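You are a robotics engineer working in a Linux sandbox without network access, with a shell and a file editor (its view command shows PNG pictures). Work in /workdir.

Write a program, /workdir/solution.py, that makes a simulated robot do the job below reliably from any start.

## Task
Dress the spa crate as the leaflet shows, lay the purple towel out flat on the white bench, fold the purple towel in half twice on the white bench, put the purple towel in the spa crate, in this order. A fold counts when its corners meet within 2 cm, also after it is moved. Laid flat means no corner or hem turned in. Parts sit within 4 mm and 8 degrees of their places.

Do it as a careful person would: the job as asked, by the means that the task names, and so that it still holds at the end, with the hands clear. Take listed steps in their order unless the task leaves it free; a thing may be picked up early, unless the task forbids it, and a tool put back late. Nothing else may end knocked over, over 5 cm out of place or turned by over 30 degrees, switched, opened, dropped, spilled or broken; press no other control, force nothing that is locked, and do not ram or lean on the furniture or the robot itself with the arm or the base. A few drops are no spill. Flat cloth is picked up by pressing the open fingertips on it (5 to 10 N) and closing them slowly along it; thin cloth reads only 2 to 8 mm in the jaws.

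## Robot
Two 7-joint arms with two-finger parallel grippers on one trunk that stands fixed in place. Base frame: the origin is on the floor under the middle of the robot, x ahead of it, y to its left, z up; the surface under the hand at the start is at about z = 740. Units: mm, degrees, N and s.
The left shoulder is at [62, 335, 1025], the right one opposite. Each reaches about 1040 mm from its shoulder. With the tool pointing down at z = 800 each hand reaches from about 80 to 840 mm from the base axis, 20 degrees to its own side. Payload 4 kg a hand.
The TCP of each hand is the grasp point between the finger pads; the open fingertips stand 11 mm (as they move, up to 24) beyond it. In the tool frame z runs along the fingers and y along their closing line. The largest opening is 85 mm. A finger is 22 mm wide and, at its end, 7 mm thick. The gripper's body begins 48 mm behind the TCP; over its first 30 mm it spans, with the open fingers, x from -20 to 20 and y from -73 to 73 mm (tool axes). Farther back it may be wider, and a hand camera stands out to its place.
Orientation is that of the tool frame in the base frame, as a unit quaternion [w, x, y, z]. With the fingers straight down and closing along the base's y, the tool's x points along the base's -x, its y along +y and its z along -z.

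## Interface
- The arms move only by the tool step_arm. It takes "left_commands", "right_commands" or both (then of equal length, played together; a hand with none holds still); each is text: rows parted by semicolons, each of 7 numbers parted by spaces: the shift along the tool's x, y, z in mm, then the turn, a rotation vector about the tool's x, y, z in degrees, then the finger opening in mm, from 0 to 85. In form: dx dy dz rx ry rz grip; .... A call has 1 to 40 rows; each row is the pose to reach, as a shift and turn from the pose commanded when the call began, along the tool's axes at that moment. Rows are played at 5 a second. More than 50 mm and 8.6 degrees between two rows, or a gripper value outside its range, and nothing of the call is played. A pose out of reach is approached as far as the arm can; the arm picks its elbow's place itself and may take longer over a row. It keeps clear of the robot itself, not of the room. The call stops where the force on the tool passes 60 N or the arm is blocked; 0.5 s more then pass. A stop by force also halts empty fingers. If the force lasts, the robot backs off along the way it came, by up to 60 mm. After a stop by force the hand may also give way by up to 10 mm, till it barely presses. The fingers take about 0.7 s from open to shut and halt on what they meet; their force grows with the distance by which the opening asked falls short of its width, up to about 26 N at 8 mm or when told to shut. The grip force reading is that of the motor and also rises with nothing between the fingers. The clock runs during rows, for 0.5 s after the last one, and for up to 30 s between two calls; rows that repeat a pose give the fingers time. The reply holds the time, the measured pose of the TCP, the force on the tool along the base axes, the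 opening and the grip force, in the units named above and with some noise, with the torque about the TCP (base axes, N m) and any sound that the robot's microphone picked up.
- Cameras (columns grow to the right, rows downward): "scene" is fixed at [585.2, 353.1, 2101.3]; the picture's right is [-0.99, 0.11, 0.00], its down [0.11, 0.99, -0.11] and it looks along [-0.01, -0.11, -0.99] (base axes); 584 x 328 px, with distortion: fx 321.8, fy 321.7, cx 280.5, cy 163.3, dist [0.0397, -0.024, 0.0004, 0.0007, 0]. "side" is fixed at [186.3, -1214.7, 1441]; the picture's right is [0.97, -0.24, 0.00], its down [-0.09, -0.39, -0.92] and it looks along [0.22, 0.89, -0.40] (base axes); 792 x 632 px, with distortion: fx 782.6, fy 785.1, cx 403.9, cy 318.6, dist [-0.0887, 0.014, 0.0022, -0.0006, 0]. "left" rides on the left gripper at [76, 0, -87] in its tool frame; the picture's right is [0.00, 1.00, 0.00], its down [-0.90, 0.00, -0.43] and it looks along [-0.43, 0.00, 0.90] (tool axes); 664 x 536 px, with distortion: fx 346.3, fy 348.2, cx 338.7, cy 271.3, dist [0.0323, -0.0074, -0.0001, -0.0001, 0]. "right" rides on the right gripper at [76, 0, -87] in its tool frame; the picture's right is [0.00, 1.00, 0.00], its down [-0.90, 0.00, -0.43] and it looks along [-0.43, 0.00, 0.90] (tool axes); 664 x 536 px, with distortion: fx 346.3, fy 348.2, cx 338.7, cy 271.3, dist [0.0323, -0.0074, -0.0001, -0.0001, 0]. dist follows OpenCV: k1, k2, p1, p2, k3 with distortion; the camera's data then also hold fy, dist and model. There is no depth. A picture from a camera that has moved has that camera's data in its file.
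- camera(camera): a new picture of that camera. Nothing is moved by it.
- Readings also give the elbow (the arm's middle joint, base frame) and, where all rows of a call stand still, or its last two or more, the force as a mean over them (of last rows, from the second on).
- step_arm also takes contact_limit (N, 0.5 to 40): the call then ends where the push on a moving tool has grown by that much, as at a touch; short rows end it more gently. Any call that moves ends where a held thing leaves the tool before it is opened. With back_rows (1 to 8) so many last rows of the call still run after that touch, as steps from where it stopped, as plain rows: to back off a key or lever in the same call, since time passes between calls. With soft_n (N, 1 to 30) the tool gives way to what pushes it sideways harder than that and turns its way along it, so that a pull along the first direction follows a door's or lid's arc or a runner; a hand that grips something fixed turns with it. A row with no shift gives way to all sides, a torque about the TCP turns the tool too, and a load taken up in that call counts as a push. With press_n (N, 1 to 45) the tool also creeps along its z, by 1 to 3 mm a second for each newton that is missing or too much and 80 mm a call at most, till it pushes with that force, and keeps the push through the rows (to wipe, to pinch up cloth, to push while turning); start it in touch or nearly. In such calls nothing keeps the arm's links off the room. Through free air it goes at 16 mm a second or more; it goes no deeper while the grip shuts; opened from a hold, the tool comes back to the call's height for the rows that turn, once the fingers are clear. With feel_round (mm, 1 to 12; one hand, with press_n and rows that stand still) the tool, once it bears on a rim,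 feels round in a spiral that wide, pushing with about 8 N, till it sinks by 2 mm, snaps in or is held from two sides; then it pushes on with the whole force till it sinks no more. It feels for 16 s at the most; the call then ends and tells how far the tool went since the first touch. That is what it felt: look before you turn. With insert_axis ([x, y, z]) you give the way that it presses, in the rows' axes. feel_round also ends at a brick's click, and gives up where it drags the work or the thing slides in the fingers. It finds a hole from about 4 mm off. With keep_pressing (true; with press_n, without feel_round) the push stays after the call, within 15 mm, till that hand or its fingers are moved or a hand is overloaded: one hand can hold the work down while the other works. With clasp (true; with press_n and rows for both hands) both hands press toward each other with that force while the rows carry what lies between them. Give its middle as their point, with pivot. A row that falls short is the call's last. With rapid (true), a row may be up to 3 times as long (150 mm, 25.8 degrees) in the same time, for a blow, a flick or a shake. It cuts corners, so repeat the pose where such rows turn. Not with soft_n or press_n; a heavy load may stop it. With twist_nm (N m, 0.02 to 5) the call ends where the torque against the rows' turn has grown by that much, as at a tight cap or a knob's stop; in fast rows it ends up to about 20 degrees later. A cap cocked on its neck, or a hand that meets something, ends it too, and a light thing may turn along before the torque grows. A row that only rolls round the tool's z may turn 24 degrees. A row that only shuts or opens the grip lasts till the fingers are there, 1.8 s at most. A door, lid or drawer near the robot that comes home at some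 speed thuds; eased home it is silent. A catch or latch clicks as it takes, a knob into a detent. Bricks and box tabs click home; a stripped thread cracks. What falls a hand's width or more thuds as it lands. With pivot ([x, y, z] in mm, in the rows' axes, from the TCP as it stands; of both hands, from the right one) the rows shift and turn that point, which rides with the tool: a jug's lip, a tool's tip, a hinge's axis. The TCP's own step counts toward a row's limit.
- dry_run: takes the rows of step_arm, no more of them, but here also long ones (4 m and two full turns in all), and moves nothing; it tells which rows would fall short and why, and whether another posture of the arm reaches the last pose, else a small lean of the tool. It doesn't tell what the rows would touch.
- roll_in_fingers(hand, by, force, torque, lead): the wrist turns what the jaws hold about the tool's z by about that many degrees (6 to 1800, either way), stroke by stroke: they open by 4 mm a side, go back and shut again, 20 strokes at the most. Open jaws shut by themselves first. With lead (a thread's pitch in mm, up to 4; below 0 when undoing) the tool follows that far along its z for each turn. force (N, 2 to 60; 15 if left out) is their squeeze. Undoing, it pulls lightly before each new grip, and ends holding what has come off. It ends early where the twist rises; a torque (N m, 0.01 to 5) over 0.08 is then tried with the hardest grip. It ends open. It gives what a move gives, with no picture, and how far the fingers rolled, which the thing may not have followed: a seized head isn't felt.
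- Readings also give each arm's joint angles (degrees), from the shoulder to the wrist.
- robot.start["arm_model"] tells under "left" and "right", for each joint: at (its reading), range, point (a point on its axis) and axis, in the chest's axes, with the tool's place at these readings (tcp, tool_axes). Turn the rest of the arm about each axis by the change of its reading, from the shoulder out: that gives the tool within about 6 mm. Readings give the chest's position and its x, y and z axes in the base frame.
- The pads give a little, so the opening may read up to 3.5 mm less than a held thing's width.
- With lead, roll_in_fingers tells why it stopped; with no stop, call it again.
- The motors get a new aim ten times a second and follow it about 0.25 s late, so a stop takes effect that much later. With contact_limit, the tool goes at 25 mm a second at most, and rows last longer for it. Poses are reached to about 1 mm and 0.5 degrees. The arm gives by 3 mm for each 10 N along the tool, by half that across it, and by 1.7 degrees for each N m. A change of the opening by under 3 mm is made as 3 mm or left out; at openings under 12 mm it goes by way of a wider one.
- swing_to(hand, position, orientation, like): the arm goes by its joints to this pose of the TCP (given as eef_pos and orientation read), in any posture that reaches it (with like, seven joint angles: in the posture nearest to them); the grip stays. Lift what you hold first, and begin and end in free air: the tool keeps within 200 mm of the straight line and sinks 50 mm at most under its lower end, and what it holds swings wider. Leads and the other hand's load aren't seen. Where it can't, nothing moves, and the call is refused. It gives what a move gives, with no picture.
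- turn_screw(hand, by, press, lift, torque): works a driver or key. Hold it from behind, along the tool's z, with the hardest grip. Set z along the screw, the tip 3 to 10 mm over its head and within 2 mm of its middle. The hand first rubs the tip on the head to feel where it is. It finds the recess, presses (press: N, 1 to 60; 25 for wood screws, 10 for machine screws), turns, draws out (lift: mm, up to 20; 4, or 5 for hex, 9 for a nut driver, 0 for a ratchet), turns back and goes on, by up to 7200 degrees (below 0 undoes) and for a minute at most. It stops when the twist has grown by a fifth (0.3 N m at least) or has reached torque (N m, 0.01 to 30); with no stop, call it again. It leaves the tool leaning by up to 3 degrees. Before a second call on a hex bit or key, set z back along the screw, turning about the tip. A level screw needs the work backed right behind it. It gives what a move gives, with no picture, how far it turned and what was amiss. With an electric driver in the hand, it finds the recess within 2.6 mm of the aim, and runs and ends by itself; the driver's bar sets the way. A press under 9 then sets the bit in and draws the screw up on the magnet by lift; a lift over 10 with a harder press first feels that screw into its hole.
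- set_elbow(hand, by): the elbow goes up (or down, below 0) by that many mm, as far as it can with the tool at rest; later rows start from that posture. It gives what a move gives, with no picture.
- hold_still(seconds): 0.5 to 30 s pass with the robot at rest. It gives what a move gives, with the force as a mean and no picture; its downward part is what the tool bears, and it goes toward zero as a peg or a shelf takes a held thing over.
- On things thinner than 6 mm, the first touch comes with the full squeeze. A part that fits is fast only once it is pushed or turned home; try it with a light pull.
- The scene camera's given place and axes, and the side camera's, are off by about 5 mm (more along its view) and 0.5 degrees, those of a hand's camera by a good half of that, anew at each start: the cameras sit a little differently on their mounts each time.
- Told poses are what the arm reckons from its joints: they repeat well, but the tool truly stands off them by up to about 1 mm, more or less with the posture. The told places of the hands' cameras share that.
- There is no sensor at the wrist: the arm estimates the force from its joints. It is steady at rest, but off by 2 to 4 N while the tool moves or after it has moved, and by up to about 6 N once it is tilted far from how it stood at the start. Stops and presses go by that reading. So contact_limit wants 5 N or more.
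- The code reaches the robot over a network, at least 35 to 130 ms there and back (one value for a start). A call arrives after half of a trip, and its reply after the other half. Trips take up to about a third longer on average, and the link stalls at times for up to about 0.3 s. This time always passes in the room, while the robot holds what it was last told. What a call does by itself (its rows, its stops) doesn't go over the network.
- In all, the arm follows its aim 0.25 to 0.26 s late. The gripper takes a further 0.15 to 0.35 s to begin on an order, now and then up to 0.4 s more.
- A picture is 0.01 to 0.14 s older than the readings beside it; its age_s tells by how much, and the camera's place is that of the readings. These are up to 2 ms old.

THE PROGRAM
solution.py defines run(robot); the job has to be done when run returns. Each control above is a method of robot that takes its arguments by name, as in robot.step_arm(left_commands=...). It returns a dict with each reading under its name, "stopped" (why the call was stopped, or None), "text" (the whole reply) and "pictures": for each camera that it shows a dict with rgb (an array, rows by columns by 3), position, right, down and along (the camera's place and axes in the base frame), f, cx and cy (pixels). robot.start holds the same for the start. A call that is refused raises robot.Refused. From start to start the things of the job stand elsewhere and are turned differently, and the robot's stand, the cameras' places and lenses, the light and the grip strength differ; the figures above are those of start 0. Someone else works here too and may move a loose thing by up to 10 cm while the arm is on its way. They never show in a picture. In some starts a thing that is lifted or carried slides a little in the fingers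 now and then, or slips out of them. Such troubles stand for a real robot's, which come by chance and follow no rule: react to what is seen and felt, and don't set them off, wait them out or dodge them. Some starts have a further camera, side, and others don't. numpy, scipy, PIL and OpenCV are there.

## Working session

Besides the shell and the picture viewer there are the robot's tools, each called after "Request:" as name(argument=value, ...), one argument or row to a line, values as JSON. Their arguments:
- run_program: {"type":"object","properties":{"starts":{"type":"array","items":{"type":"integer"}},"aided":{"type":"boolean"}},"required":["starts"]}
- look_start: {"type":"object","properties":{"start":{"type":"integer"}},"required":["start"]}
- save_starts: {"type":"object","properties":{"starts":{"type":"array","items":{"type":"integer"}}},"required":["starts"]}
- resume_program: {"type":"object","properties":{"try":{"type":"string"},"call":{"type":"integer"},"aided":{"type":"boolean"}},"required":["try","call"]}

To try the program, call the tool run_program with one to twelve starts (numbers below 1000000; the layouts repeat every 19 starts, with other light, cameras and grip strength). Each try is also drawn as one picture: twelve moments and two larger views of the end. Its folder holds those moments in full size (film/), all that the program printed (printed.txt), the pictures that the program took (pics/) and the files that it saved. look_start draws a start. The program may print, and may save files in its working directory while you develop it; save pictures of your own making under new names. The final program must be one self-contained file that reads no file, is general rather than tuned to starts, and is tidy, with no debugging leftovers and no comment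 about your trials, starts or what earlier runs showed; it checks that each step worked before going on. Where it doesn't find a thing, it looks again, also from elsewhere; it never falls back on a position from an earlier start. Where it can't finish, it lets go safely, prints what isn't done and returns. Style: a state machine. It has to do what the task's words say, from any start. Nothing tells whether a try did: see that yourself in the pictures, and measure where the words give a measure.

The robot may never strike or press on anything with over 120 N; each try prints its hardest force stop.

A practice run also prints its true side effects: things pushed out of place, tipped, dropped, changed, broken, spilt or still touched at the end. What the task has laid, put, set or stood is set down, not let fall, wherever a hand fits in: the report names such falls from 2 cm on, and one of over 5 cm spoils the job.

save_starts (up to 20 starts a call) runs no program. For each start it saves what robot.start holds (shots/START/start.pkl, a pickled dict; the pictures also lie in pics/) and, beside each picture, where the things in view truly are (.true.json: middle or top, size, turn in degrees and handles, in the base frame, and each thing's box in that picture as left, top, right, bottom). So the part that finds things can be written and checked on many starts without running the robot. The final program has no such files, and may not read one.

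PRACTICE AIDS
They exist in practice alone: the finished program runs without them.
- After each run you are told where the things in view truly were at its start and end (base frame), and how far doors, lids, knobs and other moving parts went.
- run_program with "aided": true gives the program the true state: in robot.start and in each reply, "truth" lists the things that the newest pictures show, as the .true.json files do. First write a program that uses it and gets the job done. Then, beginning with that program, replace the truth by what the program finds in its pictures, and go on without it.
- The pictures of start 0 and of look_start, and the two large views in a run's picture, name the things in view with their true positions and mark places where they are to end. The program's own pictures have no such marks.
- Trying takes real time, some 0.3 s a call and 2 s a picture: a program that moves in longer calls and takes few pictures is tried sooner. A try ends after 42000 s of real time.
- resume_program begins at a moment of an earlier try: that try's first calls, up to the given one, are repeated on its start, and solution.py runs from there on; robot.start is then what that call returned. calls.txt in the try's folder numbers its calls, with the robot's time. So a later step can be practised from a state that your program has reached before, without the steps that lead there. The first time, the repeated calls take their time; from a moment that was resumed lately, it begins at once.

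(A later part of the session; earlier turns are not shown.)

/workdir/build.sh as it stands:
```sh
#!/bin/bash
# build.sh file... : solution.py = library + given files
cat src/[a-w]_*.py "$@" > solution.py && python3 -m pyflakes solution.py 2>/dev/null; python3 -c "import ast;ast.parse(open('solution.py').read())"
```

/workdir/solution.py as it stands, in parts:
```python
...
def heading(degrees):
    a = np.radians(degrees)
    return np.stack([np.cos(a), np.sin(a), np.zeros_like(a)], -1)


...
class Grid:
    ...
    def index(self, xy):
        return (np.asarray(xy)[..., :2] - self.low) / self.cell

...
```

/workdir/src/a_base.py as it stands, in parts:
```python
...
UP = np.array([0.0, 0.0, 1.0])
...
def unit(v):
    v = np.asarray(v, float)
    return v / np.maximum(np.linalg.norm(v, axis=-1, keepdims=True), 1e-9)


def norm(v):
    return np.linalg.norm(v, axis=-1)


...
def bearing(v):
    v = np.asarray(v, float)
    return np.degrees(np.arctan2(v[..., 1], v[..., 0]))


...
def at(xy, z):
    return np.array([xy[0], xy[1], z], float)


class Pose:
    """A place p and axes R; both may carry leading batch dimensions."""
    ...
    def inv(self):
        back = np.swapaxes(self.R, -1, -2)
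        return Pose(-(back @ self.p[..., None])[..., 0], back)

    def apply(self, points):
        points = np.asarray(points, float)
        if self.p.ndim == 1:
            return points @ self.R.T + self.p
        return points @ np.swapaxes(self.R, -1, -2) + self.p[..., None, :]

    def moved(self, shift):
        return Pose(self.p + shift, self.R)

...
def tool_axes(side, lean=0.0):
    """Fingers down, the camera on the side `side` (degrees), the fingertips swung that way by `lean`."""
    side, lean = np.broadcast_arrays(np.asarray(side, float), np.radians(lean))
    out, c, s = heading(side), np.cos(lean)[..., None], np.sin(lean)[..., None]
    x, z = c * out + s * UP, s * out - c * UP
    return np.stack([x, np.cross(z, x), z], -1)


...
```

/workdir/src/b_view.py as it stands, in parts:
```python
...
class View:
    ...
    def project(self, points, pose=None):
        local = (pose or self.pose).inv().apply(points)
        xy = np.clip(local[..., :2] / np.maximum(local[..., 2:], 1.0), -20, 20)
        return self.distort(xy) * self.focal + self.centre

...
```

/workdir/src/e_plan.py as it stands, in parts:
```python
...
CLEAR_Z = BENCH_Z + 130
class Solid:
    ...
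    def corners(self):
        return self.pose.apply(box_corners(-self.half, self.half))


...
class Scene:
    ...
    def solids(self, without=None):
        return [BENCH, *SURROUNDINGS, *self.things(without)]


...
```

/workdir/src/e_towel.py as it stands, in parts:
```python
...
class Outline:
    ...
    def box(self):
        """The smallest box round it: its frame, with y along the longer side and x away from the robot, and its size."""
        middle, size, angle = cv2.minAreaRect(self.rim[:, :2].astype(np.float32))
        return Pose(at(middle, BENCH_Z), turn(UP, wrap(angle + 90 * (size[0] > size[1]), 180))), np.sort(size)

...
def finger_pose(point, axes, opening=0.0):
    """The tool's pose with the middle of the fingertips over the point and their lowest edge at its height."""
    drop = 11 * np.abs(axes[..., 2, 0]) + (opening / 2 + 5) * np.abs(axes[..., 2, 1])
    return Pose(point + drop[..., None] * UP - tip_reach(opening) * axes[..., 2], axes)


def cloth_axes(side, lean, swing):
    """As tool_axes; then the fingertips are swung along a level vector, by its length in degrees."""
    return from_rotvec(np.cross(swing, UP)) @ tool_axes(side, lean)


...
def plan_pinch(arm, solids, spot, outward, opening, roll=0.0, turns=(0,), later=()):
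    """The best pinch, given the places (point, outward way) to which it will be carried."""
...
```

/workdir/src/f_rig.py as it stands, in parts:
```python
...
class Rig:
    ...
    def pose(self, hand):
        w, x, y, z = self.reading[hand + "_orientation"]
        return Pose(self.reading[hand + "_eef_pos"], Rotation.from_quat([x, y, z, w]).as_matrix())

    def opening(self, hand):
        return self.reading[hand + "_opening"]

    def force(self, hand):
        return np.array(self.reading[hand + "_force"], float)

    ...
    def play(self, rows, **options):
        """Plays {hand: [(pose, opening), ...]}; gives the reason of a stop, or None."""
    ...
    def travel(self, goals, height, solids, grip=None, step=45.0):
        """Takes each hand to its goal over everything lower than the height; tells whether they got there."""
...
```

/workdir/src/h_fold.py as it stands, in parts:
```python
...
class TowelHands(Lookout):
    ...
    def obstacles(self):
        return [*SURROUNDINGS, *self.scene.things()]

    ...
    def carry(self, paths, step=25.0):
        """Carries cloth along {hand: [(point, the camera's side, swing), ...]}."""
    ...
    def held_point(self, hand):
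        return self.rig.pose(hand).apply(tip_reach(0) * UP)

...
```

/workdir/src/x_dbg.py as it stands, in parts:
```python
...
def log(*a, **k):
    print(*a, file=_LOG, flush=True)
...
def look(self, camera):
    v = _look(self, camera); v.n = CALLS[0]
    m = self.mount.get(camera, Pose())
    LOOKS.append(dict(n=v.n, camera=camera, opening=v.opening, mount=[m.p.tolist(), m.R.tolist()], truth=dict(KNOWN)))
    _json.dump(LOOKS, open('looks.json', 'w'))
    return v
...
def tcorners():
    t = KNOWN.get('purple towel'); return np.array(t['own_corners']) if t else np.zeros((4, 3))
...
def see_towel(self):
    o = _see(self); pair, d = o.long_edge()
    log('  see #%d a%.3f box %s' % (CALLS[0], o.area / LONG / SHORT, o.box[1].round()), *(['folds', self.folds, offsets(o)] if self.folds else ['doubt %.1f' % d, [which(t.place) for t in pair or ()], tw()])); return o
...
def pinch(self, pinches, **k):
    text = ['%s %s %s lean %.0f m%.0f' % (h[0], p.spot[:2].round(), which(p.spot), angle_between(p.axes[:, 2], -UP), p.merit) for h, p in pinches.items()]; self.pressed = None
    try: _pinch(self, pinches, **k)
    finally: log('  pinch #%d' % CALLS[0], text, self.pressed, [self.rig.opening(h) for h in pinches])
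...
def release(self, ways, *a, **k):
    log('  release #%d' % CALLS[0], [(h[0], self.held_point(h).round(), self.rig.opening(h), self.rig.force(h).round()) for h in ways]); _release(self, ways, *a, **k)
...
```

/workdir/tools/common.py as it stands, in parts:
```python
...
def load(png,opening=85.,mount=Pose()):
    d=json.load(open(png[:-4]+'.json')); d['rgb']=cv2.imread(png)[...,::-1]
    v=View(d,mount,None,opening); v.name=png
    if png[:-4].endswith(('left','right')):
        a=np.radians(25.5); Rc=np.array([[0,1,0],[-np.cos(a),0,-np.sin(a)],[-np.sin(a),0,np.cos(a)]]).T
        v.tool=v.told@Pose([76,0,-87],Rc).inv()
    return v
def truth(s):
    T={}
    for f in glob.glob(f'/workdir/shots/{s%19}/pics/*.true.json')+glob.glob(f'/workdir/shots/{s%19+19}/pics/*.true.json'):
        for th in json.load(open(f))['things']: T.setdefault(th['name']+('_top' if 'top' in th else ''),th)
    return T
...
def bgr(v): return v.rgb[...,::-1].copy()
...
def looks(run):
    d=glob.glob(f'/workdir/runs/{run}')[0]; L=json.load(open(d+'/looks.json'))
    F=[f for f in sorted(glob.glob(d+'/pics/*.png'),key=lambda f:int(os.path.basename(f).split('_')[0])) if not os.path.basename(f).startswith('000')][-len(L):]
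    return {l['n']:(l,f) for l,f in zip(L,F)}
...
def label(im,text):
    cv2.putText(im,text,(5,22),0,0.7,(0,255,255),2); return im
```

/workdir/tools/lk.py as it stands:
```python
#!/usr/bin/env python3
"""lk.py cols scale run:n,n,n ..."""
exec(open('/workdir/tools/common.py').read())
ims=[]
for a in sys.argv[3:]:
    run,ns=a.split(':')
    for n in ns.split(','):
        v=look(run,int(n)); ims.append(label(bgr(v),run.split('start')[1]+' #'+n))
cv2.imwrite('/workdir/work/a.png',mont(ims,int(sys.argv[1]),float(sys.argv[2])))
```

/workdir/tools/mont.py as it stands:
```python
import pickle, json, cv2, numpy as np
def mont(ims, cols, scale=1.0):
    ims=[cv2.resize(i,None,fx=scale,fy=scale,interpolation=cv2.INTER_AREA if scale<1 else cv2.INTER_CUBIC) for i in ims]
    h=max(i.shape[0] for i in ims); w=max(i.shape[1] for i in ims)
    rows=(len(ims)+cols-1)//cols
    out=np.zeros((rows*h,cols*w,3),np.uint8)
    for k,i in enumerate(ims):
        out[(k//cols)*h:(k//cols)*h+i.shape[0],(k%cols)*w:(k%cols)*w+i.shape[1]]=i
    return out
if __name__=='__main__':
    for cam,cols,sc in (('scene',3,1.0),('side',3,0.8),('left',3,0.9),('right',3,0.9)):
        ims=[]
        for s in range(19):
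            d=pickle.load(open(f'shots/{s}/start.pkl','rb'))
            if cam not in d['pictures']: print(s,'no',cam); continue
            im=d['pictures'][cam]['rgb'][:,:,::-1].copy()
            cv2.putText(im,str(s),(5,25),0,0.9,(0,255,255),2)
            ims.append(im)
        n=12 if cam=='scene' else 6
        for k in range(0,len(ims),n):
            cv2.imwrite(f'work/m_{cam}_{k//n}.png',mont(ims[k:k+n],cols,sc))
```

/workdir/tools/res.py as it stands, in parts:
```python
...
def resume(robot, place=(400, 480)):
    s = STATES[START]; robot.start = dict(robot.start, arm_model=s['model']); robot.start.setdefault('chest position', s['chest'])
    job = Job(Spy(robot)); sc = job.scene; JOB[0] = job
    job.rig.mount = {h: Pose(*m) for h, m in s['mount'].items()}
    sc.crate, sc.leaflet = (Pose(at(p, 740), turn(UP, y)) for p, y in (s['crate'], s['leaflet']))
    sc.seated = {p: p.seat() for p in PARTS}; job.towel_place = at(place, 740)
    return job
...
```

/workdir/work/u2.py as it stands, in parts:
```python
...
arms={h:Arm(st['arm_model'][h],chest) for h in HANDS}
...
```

```bash
cd /workdir; tools/lg 015 1 | awk '/^fold_across/{f=1} f' | head -12; python3 tools/res.py 015 1; cat > work/pk.py <<'EOF'

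def toff(F):
    k = tcorners(); q = F.inv().apply(k); o = ORDER
    return 'max %.0f | ' % max(norm((a - b)[:2]) for a in q for b in q) + '%.0f,%.0f,%.0f ' % tuple(q[o[0]]) + ' '.join('%+.0f,%+.0f,%.0f' % (*(q[i] - q[o[0]])[:2], q[i][2]) for i in o[1:])
ORDER = [0, 1, 2, 3]
def observe(job, F, what):
    job.rig.look('right'); log('   ', what, '#%d' % CALLS[0], toff(F), job.rig.opening('left'), job.rig.force('left').round())
def observer(job, target):
    eye = at(target[:2] + (-250, -70), 815); look = unit(at(target, 775) - eye)
    axes = tool_axes(bearing(look), 90 + np.degrees(np.arcsin(look[2])) + 22)
    job.rig.travel({'right': Pose(eye, axes) @ Pose((-76, 0, 87)).moved(0 * UP)}, 900, job.scene.solids(), 85)
def trial(job, end, bite, roll, z3=17, side_at=0.5, watch=True):
    rig = job.rig; o = job.see_towel(); (frame, size), tips = o.box, o.corners()
    if not tips: log('no corners'); return False
    ORDER[:] = np.argsort(tcorners()[:, 2]); log('trial', end, bite, roll, side_at, toff(frame))
    out = frame.R[:, 1] * end
    a, b = (tips[1], tips[3]) if end > 0 else (tips[0], tips[2])
    spot, depth = a.place + side_at * (b.place - a.place) - bite * out, size[1] - bite
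    p = plan_pinch(rig.arms['left'], job.obstacles(), spot, out, bite + 14, roll)
    job.pinch({'left': p}, least=3)
    if watch: observe(job, frame, 'pinched')
    job.carry({'left': [(p.spot - back * out + h * UP, p.side, 0 * UP) for back, h in ((0, 30), (depth - 70, depth), (depth - 70, depth + 110))]}, 20)
    job.carry({'left': [(p.spot - back * out + h * UP, p.side, 0 * UP) for back, h in ((depth - 12, depth + 50),)]}, 20)
    if watch: observe(job, frame, 'hangs')
    job.carry({'left': [(p.spot - back * out + h * UP, p.side, 0 * UP) for back, h in ((depth - 12, depth + 5), (depth - 50, depth - 25), (50, 60), (0, z3))]}, 15)
    if watch: observe(job, frame, 'laid')
    job.release({'left': out / 2}, min(85, rig.opening('left') + 30))
    observe(job, frame, 'released')
    return True
EOF
cat > exp.py <<'EOF'
def run(robot):
    job = resume(robot, (560, 520)); job.folds = 2
    try:
        o = job.see_towel(); job.park = lambda *h: None
        observer(job, o.middle)
        for bite, roll in ((35, 16), (45, 16), (25, 20)):
            if not trial(job, -1, bite, roll): break
        job.see_towel()
    except Exception: log(_tb.format_exc()[-700:])
EOF
./build.sh src/x_dbg.py work/state.py work/pk.py exp.py
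```

```text
fold_across #92 t=244 
 pinch #96 [l [473 337] c0@65 lean 6 m-0] [(3, 0.8)] [8.3]
 release #99 [(l, ([464, 581, 759]), 8.8, ([-1, -1, 5]))]
 see #104 a0.277 box [156 213] T 509,642,14 517,637,20 516,644,3 498,633,9 open 0.28 top 42 gaps 01:9 02:7 03:14 12:7 13:19 23:21
stow #104 t=269 
 pinch #110 [l [448 583] c3@71 lean 22 m-4] [(5, 0.7)] [15.7]
 release #113 [(l, ([440, 106, 759]), 13.1, ([ 2, 2, 13]))]
check_stowed #114 t=303 
 see #118 a0.277 box [155 213] T 394,174,17 400,184,22 390,176,8 399,160,14 open 0.27 top 45 gaps 01:12 02:4 03:15 12:13 13:24 23:18
END T 394,174,17 400,184,22 390,176,8 399,160,14 open 0.27 top 45 gaps 01:12 02:4 03:15 12:13 13:24 23:18
```

```bash
cd /workdir; python3 - <<'EOF'
s=open('work/pk.py').read()
a=s.index('def observer'); b=s.index('def trial')
s=s[:a]+'''def observer(job, target):
    job.rig.travel({'right': Pose(at(target - 300 * heading(42), 905), tool_axes(42, 70)) @ Pose((-76, 0, 87))}, 950, job.scene.solids(), 85)
'''+s[b:]
open('work/pk.py','w').write(s)
EOF
sed -i 's/(560, 520)/(450, 520)/' exp.py; ./build.sh src/x_dbg.py work/state.py work/pk.py exp.py; tail -12 solution.py
```

```text
    job.release({'left': out / 2}, min(85, rig.opening('left') + 30))
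    observe(job, frame, 'released')
    return True
def run(robot):
    job = resume(robot, (450, 520)); job.folds = 2
    try:
        o = job.see_towel(); job.park = lambda *h: None
        observer(job, o.middle)
        for bite, roll in ((35, 16), (45, 16), (25, 20)):
            if not trial(job, -1, bite, roll): break
        job.see_towel()
    except Exception: log(_tb.format_exc()[-700:])
```

Request:
resume_program(
  try="015_start1",
  call=104,
  aided=true,
)

```text
start 1: the program ran to its end; ended at 379 s after 59 calls; force stops 0; side effects: none; picture: runs/019_start1/film.png
truly, at the start (base frame, mm): spa crate middle [498.0, 94.0, 758.0], turned 95.0 degrees; citrus lotion bottle middle [818.0, -87.0, 795.0], turned 10.0 degrees; bath salts jar middle [661.0, -314.0, 774.0], turned -65.0 degrees; guest soap middle [423.0, -134.0, 779.0], turned 36.0 degrees; red votive candle middle [723.0, -12.0, 765.0], turned 146.0 degrees; yellow clip bow middle [450.0, -218.0, 761.0], turned -7.0 degrees; purple towel middle [600.0, 444.0, 760.0], its own corners [[485.0, 409.0, 745.0], [581.0, 363.0, 746.0], [748.0, 367.0, 748.0], [516.0, 456.0, 783.0]], 28% lying open; white bench top [588.0, 190.0, 740.0], turned -90.0 degrees; spa crate top [496.0, 124.0, 745.0], turned 95.0 degrees; tulle frill middle [339.0, -638.0, 971.0]; tulle frill middle [337.0, -670.0, 975.0]; lilac gift bag back handle middle [545.0, -727.0, 1002.0], turned -91.0 degrees; lilac gift bag front handle middle [510.0, -736.0, 997.0], turned -89.0 degrees; fern gift bag back handle middle [317.0, -650.0, 1009.0], turned -90.0 degrees; peony gift bag back handle middle [472.0, -755.0, 1022.0], turned -92.0 degrees; bottle cap middle [442.0, -730.0, 914.0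], turned -80.0 degrees
truly, at the end (base frame, mm): spa crate middle [498.0, 94.0, 758.0], turned 95.0 degrees; citrus lotion bottle middle [818.0, -87.0, 795.0], turned 10.0 degrees; bath salts jar middle [661.0, -314.0, 774.0], turned -65.0 degrees; guest soap middle [423.0, -134.0, 779.0], turned 36.0 degrees; red votive candle middle [723.0, -12.0, 765.0], turned 146.0 degrees; yellow clip bow middle [450.0, -218.0, 761.0], turned -7.0 degrees; purple towel middle [442.0, 552.0, 753.0], its own corners [[468.0, 652.0, 747.0], [484.0, 666.0, 745.0], [531.0, 603.0, 743.0], [492.0, 646.0, 746.0]], 29% lying open; white bench top [588.0, 190.0, 740.0], turned -90.0 degrees; spa crate top [496.0, 124.0, 745.0], turned 95.0 degrees
```

```bash
cd /workdir; tools/lg 019 1
```

```text
== 1
 see #4 a0.280 box [156 214] folds 2 OFF 21 -19,-9,9 -7,-1,14 +0,-7,20
 #6 step_arm row 22 (right hand): the arm was blocked; [] [] (r, [357.4, 155.8, 998.3], [-1.0, 1.7, -1.4], 85.1)
 see #10 a0.280 box [156 214] folds 2 OFF 21 -19,-9,9 -7,-1,14 +0,-7,20
trial -1 35 16 0.5 max 21 | 76,106,3 -19,-9,9 -7,-1,14 +0,-7,20
 pinch #14 [l [460 465] c3@173 lean 16 m-1] [(2, 0.9)] [13.1]
 pinched #15 max 21 | 76,106,3 -19,-9,9 -7,-1,14 +0,-7,20 13.1 [-0 -4 15]
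 hangs #18 max 43 | 75,68,35 -31,+21,37 -31,+30,36 -10,+39,55 9.1 [-1 2 1]
 laid #20 max 61 | 79,61,3 -34,+29,3 -37,+49,3 -19,+47,9 9.6 [-1 4 7]
 release #20 [(l, ([462, 468, 758]), 9.6, ([-1, 4, 7]))]
 released #22 max 62 | 79,61,3 -34,+30,3 -37,+50,3 -19,+49,9 39.7 [-1 1 2]
 see #26 a0.276 box [159 218] folds 2 OFF 62 +38,-49,3 +3,-19,3 +18,-0,9
trial -1 45 16 0.5 max 62 | 42,103,3 +38,-49,3 +3,-19,3 +18,-0,9
 pinch #30 [l [458 478] c2@138 lean 16 m-1] [(3, 1.1)] [12.0]
 pinched #31 max 61 | 43,101,3 +37,-48,3 +2,-19,3 +18,-0,9 12.0 [-3 -3 21]
 hangs #34 max 46 | 48,111,41 +42,-19,48 +14,-6,47 +32,+10,58 10.4 [-2 1 -0]
 laid #36 max 59 | 44,108,5 +45,-39,3 +17,-11,5 +32,-5,9 10.4 [-0 3 2]
 release #36 [(l, ([457, 479, 759]), 10.4, ([-0, 3, 2]))]
 released #38 max 60 | 44,109,5 +44,-41,3 +16,-11,4 +32,-4,7 40.8 [-1 1 1]
 see #42 a0.280 box [165 217] folds 2 OFF 60 -29,+29,4 -46,+39,5 -14,+36,7
trial -1 25 20 0.5 max 60 | 85,62,3 -29,+29,4 -46,+39,5 -14,+36,7
 pinch #46 [l [454 467] c2@166 lean 20 m-1] [(2, 1.0)] [9.6]
 pinched #47 max 60 | 85,62,3 -28,+29,5 -46,+39,5 -16,+35,8 9.6 [-1 -3 13]
 hangs #50 max 69 | 85,83,46 -41,+21,40 -66,+20,37 -41,+31,51 7.7 [-1 1 2]
 laid #52 max 77 | 87,48,3 -38,+37,8 -62,+45,7 -46,+57,7 7.7 [-1 4 5]
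 release #52 [(l, ([455, 467, 758]), 7.7, ([-1, 4, 5]))]
 released #54 max 80 | 85,51,3 -38,+44,6 -62,+50,7 -46,+64,5 38.1 [-1 2 1]
 see #59 a0.286 box [185 215] folds 2 OFF 80 -43,+66,5 -36,+45,6 -60,+53,7
```

```bash
cd /workdir; python3 tools/lk.py 2 0.75 019_start1:15,18,20,22
```

```text
(no output)
```

View /workdir/work/a.png

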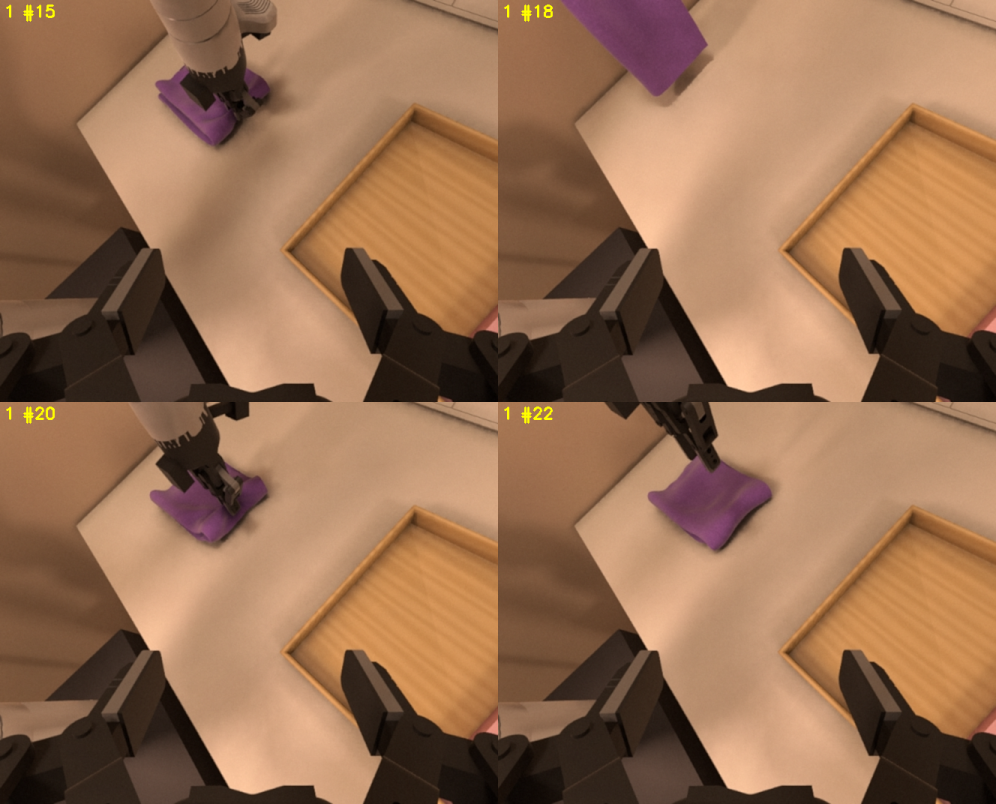

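```bash
cd /workdir; cat > work/pk.py <<'EOF'

ORDER = [0, 1, 2, 3]
def toff(F):
    k = tcorners(); q = F.inv().apply(k); o = ORDER
    return 'max %.0f | ' % max(norm((a - b)[:2]) for a in q for b in q) + '%.0f,%.0f,%.0f ' % tuple(q[o[0]]) + ' '.join('%+.0f,%+.0f,%.0f' % (*(q[i] - q[o[0]])[:2], q[i][2]) for i in o[1:])
def observe(job, F, what):
    job.rig.look('left'); log('   ', what, '#%d' % CALLS[0], toff(F), job.rig.opening('left'), job.rig.force('left').round(), 'z %.0f' % (job.held_point('left')[2] - 740))
def pinch2(job, spot, out, side, opening, h, maxroll, press=-1, speed=5):
    rig = job.rig
    def tool(w):
        roll = min(np.degrees(np.arcsin(min(h / (w + 5), 1))), maxroll)
        return finger_pose(spot + out * w / 2 * np.cos(np.radians(roll)) + press * UP, cloth_axes(side, 0, -roll * out), w)
    rig.travel({'left': tool(opening).moved(70 * UP)}, CLEAR_Z, job.scene.solids(), opening)
    rig.play({'left': [(tool(opening).moved(z * UP), opening) for z in (50, 34, 22, 12, 6, 2, 0, 0)]})
    log('    pressed', rig.force('left').round(), (rig.pose('left').p - tool(opening).p).round(1))
    back = rig.pose('left').p - tool(opening).p
    widths = np.linspace(opening, 20, int(opening - 20) // speed + 1)[1:]
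    rig.play({'left': [(tool(w).moved(back), g) for w, g in [(w, w) for w in widths] + [(16, 0), (14, 0), (14, 0), (14, 0)]]})
def trial(job, bite, h, maxroll, side_at=0.5, z3=17, press=-1, look=True):
    rig = job.rig; o = job.see_towel(); (frame, size), tips = o.box, o.corners()
    if not tips: log('no corners'); return False
    log('trial', bite, h, maxroll, side_at, z3, toff(frame))
    out = frame.R[:, 1]; a, b = tips[1], tips[3]; side = frame.yaw
    spot, depth = a.place + side_at * (b.place - a.place) - bite * out, size[1] - bite
    pinch2(job, spot, out, side, min(85, bite + 12), h, maxroll, press)
    observe(job, frame, 'pinched')
    job.carry({'left': [(spot - back * out + h * UP, side, 0 * UP) for back, h in ((0, 30), (depth - 70, depth), (depth - 70, depth + 110), (depth - 12, depth + 50))]}, 20)
    if look: observe(job, frame, 'hangs')
    job.carry({'left': [(spot - back * out + h * UP, side, 0 * UP) for back, h in ((depth - 12, depth + 5), (depth - 50, depth - 25), (50, 60), (0, z3))]}, 15)
    if look: observe(job, frame, 'laid')
    job.release({'left': out / 2}, min(85, rig.opening('left') + 30))
    observe(job, frame, 'released')
    return True
def iron(job, F, spot, by, z):
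    rig = job.rig; t = finger_pose(at(spot, 740 + z), tool_axes(F.yaw), 20)
    rig.travel({'left': t.moved(60 * UP)}, 0, job.scene.solids(), 20)
    rig.play({'left': [(t.moved(h * UP), 20) for h in (40, 25, 14, 6, 0, 0)] + [(t.moved(by * k / 4), 20) for k in (1, 2, 3, 4, 4)]})
    observe(job, F, 'ironed %s z%d' % (F.R.T @ by, z))
    rig.play({'left': [(t.moved(by + h * UP), 20) for h in (6, 15, 40, 70)]})
    observe(job, F, 'lifted')
EOF
cat > exp.py <<'EOF'
def run(robot):
    job = resume(robot, (450, 520)); job.folds = 2
    try:
        o = job.see_towel(); F = o.box[0]; ORDER[:] = np.argsort(tcorners()[:, 2]); c = o.corners()[3].place
        spot = c - 35 * F.R[:, 0] - 45 * F.R[:, 1]
        iron(job, F, spot, 10 * F.R[:, 1], 12)
        iron(job, F, spot, -10 * F.R[:, 0], 7)
        for a in ((62, 16, 30), (46, 16, 35), (70, 12, 14)):
            if not trial(job, *a): break
    except Exception: log(_tb.format_exc()[-700:])
EOF
./build.sh src/x_dbg.py work/state.py work/pk.py exp.py
```

```text
(no output)
```

Request:
resume_program(
  try="015_start1",
  call=104,
  aided=true,
)

```text
start 1: the program ran to its end; ended at 372 s after 56 calls; force stops 0; side effects: none; picture: runs/020_start1/film.png
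truly, at the start (base frame, mm): spa crate middle [498.0, 94.0, 758.0], turned 95.0 degrees; citrus lotion bottle middle [818.0, -87.0, 795.0], turned 10.0 degrees; bath salts jar middle [661.0, -314.0, 774.0], turned -65.0 degrees; guest soap middle [423.0, -134.0, 779.0], turned 36.0 degrees; red votive candle middle [723.0, -12.0, 765.0], turned 146.0 degrees; yellow clip bow middle [450.0, -218.0, 761.0], turned -7.0 degrees; purple towel middle [600.0, 444.0, 760.0], its own corners [[485.0, 409.0, 745.0], [581.0, 363.0, 746.0], [748.0, 367.0, 748.0], [516.0, 456.0, 783.0]], 28% lying open; white bench top [588.0, 190.0, 740.0], turned -90.0 degrees; spa crate top [496.0, 124.0, 745.0], turned 95.0 degrees; tulle frill middle [339.0, -638.0, 971.0]; tulle frill middle [337.0, -670.0, 975.0]; lilac gift bag back handle middle [545.0, -727.0, 1002.0], turned -91.0 degrees; lilac gift bag front handle middle [510.0, -736.0, 997.0], turned -89.0 degrees; fern gift bag back handle middle [317.0, -650.0, 1009.0], turned -90.0 degrees; peony gift bag back handle middle [472.0, -755.0, 1022.0], turned -92.0 degrees; bottle cap middle [442.0, -730.0, 914.0], turned -80.0 degrees
truly, at the end (base frame, mm): spa crate middle [498.0, 94.0, 758.0], turned 95.0 degrees; citrus lotion bottle middle [818.0, -87.0, 795.0], turned 10.0 degrees; bath salts jar middle [661.0, -314.0, 774.0], turned -65.0 degrees; guest soap middle [423.0, -134.0, 779.0], turned 36.0 degrees; red votive candle middle [723.0, -12.0, 765.0], turned 146.0 degrees; yellow clip bow middle [450.0, -218.0, 761.0], turned -7.0 degrees; purple towel middle [441.0, 520.0, 754.0], its own corners [[484.0, 628.0, 744.0], [505.0, 616.0, 743.0], [445.0, 639.0, 744.0], [476.0, 621.0, 743.0]], 28% lying open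; white bench top [588.0, 190.0, 740.0], turned -90.0 degrees; spa crate top [496.0, 124.0, 745.0], turned 95.0 degrees; tulle frill middle [339.0, -638.0, 971.0]; fern gift bag back handle middle [317.0, -650.0, 1009.0], turned -90.0 degrees; fern gift bag front handle middle [271.0, -655.0, 1003.0], turned -88.0 degrees; bottle cap middle [294.0, -616.0, 914.0], turned -83.0 degrees; tulle frill middle [337.0, -670.0, 975.0]; fern gift bow middle [253.0, -659.0, 986.0], turned -88.0 degrees; clear cap middle [300.0, -691.0, 934.0], turned -85.0 degrees
```

```bash
cd /workdir; SKIP=release.# tools/lg 020 1
```

```text
== 1
 see #4 a0.280 box [156 214] folds 2 OFF 21 -19,-9,9 -7,-1,14 +0,-7,20
 ironed [ 0 10 0] z12 #7 max 21 | 77,113,3 -19,-9,7 -6,-3,18 +0,-10,23 20.0 [ 1 -2 6] z 14
 lifted #9 max 21 | 75,115,3 -19,-9,9 -7,-1,13 +0,-7,20 19.5 [-1 1 0] z 78
 ironed [-10 -0 0] z7 #12 max 22 | 70,116,3 -20,-10,10 -7,-4,19 -0,-11,24 19.5 [3 1 9] z 12
 lifted #14 max 22 | 61,117,3 -19,-10,9 -7,-1,13 +0,-6,20 19.5 [-1 1 0] z 72
 see #18 a0.271 box [155 209] folds 2 OFF 22 -20,-9,9 -7,-1,13 +0,-6,20
trial 62 16 30 0.5 17 max 22 | 75,101,3 -20,-9,9 -7,-1,13 +0,-6,20
 pressed [-1 0 5] [0.4 0.2 0.9]
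 pinched #22 max 28 | 48,95,3 -3,-22,10 +8,-11,12 +23,-12,41 13.6 [-2 2 9] z 8
 hangs #24 max 62 | 37,-46,202 +12,-34,209 +24,-31,215 +40,-48,233 12.8 [-1 1 -0] z 194
 laid #26 max 57 | 38,84,3 +9,-26,33 +22,-22,39 +36,-43,67 12.8 [ 0 -0 3] z 18
 released #28 max 23 | 73,91,3 -22,-8,8 -11,+1,13 +2,-8,19 43.2 [-1 2 0] z 127
 see #32 a0.269 box [155 210] folds 2 OFF 23 -21,-8,8 -11,+1,13 +2,-8,19
trial 46 16 35 0.5 17 max 23 | 76,103,3 -21,-8,8 -11,+1,13 +2,-8,19
 pressed [-1 1 3] [ 0.3 -0.4 1.1]
 #35 step_arm row 8 (left hand): the arm was blocked (fo [leant] [the left forearm leant on something, up to 46 N] (l, [434.0, 601.2, 774.1], [0.6, 0.8, 3.9], 12.5)
 pinched #36 max 27 | 55,93,22 -14,-9,21 -11,+4,20 +11,-1,33 12.5 [1 1 4] z 13
 #37 step_arm [leant] [the left forearm leant on something, up to 19 N] (l, [459.3, 434.5, 976.6], [0.4, 1.9, -0.5], 9.9)
 hangs #38 max 50 | 73,-83,198 -31,+8,224 -22,+12,231 +0,-30,249 9.9 [ 0 2 -0] z 213
 laid #40 max 84 | 25,111,14 +16,-32,25 +22,-27,38 +46,-71,64 10.4 [-2 -2 6] z 21
 released #42 max 50 | 24,116,8 +19,-25,3 +29,-13,8 +44,-23,5 40.3 [-1 0 0] z 128
 see #46 a0.267 box [159 217] folds 2 OFF 50 +25,+2,5 +10,+12,8 -19,+26,8
trial 70 12 14 0.5 17 max 50 | 30,109,8 +19,-26,3 +29,-13,8 +43,-24,5
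 pressed [0 0 6] [ 0.7 -0.7 1.5]
 pinched #50 max 48 | 35,47,14 +18,-4,17 +26,+8,25 +48,-5,56 19.5 [-3 3 14] z 8
 hangs #52 max 55 | 32,-103,200 +17,-6,204 +26,+3,214 +48,-27,242 17.6 [-1 1 0] z 190
 laid #54 max 59 | 37,32,28 +14,+1,34 +24,+8,43 +43,-40,79 17.3 [-0 1 3] z 18
 released #56 max 64 | 26,100,4 +27,-23,3 +36,-18,4 +55,-33,3 47.2 [ 0 2 -0] z 126
```

```bash
cd /workdir; python3 tools/lk.py 3 0.6 020_start1:22,24,26,36,38,40
```

```text
(no output)
```

View /workdir/work/a.png

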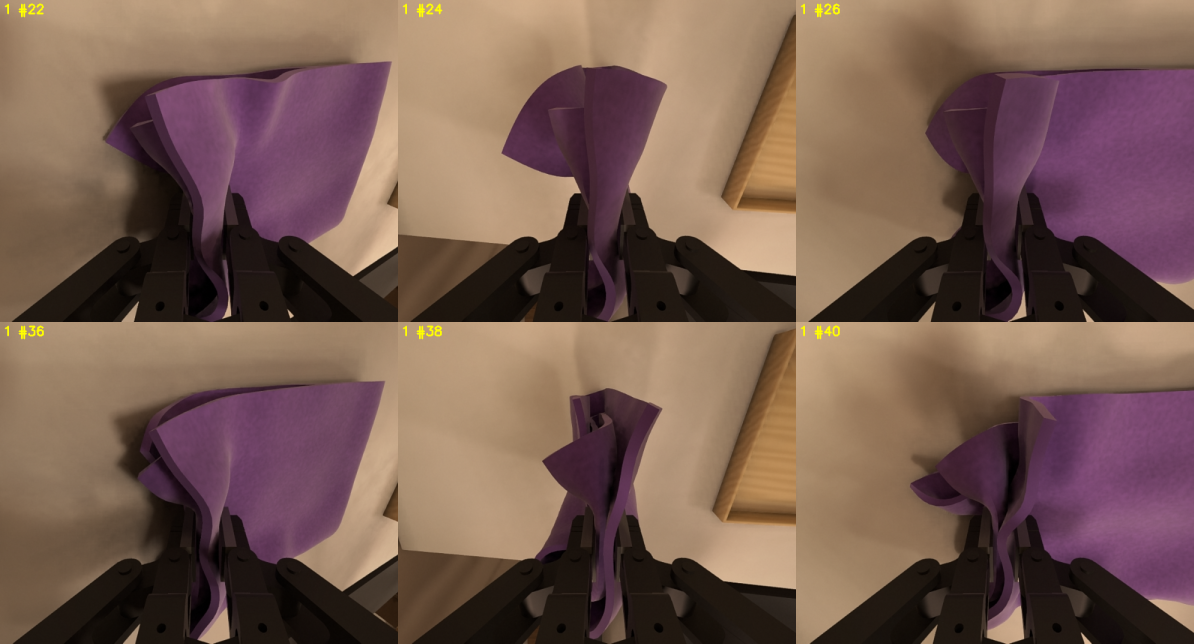

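```bash
cd /workdir; python3 - <<'EOF'
exec(open('/workdir/tools/common.py').read())
import json
ims=[]
for run,n in (('018_start7',342),('018_start7',352),('018_start18',221),('018_start7',203)):
    ns=[l['n'] for l in json.load(open(f'runs/{run}/looks.json')) if l['n']<=n and l['camera']=='right'][-2:]
    for m in ns:
        v=look(run,m); k=np.array(v.truth['purple towel']['own_corners']); im=bgr(v).copy()
        for p in v.project(k): cv2.circle(im,tuple(int(x) for x in p),5,(0,255,255),2)
        ims.append(label(im,run.split('start')[1]+' #%d'%m))
cv2.imwrite('/workdir/work/a.png',mont(ims,4,0.45))
EOF
sed -n '/^catch #3[23]/,/LOST/p' runs/018_start7/log.txt | cut -c1-170 | head -12
```

```text
catch #338 t=796 real=4258  
    lowest #342 [506. 346. 981.] err [ 38.  71. -54.]
    lowest #352 [508. 342. 982.] err [ 23. 136. -97.]
    lowest #362 [508. 343. 982.] err [ 39.  87. -68.]
    lowest #372 [508. 342. 982.] err [ 30. 111. -82.]
    lowest #382 [505. 344. 982.] err [ 29.  99. -80.]
    lowest #392 [510. 342. 982.] err [ 32. 141. -98.]
  LOST at ['line 1896, in catch'] [5.2, 84.8]
```

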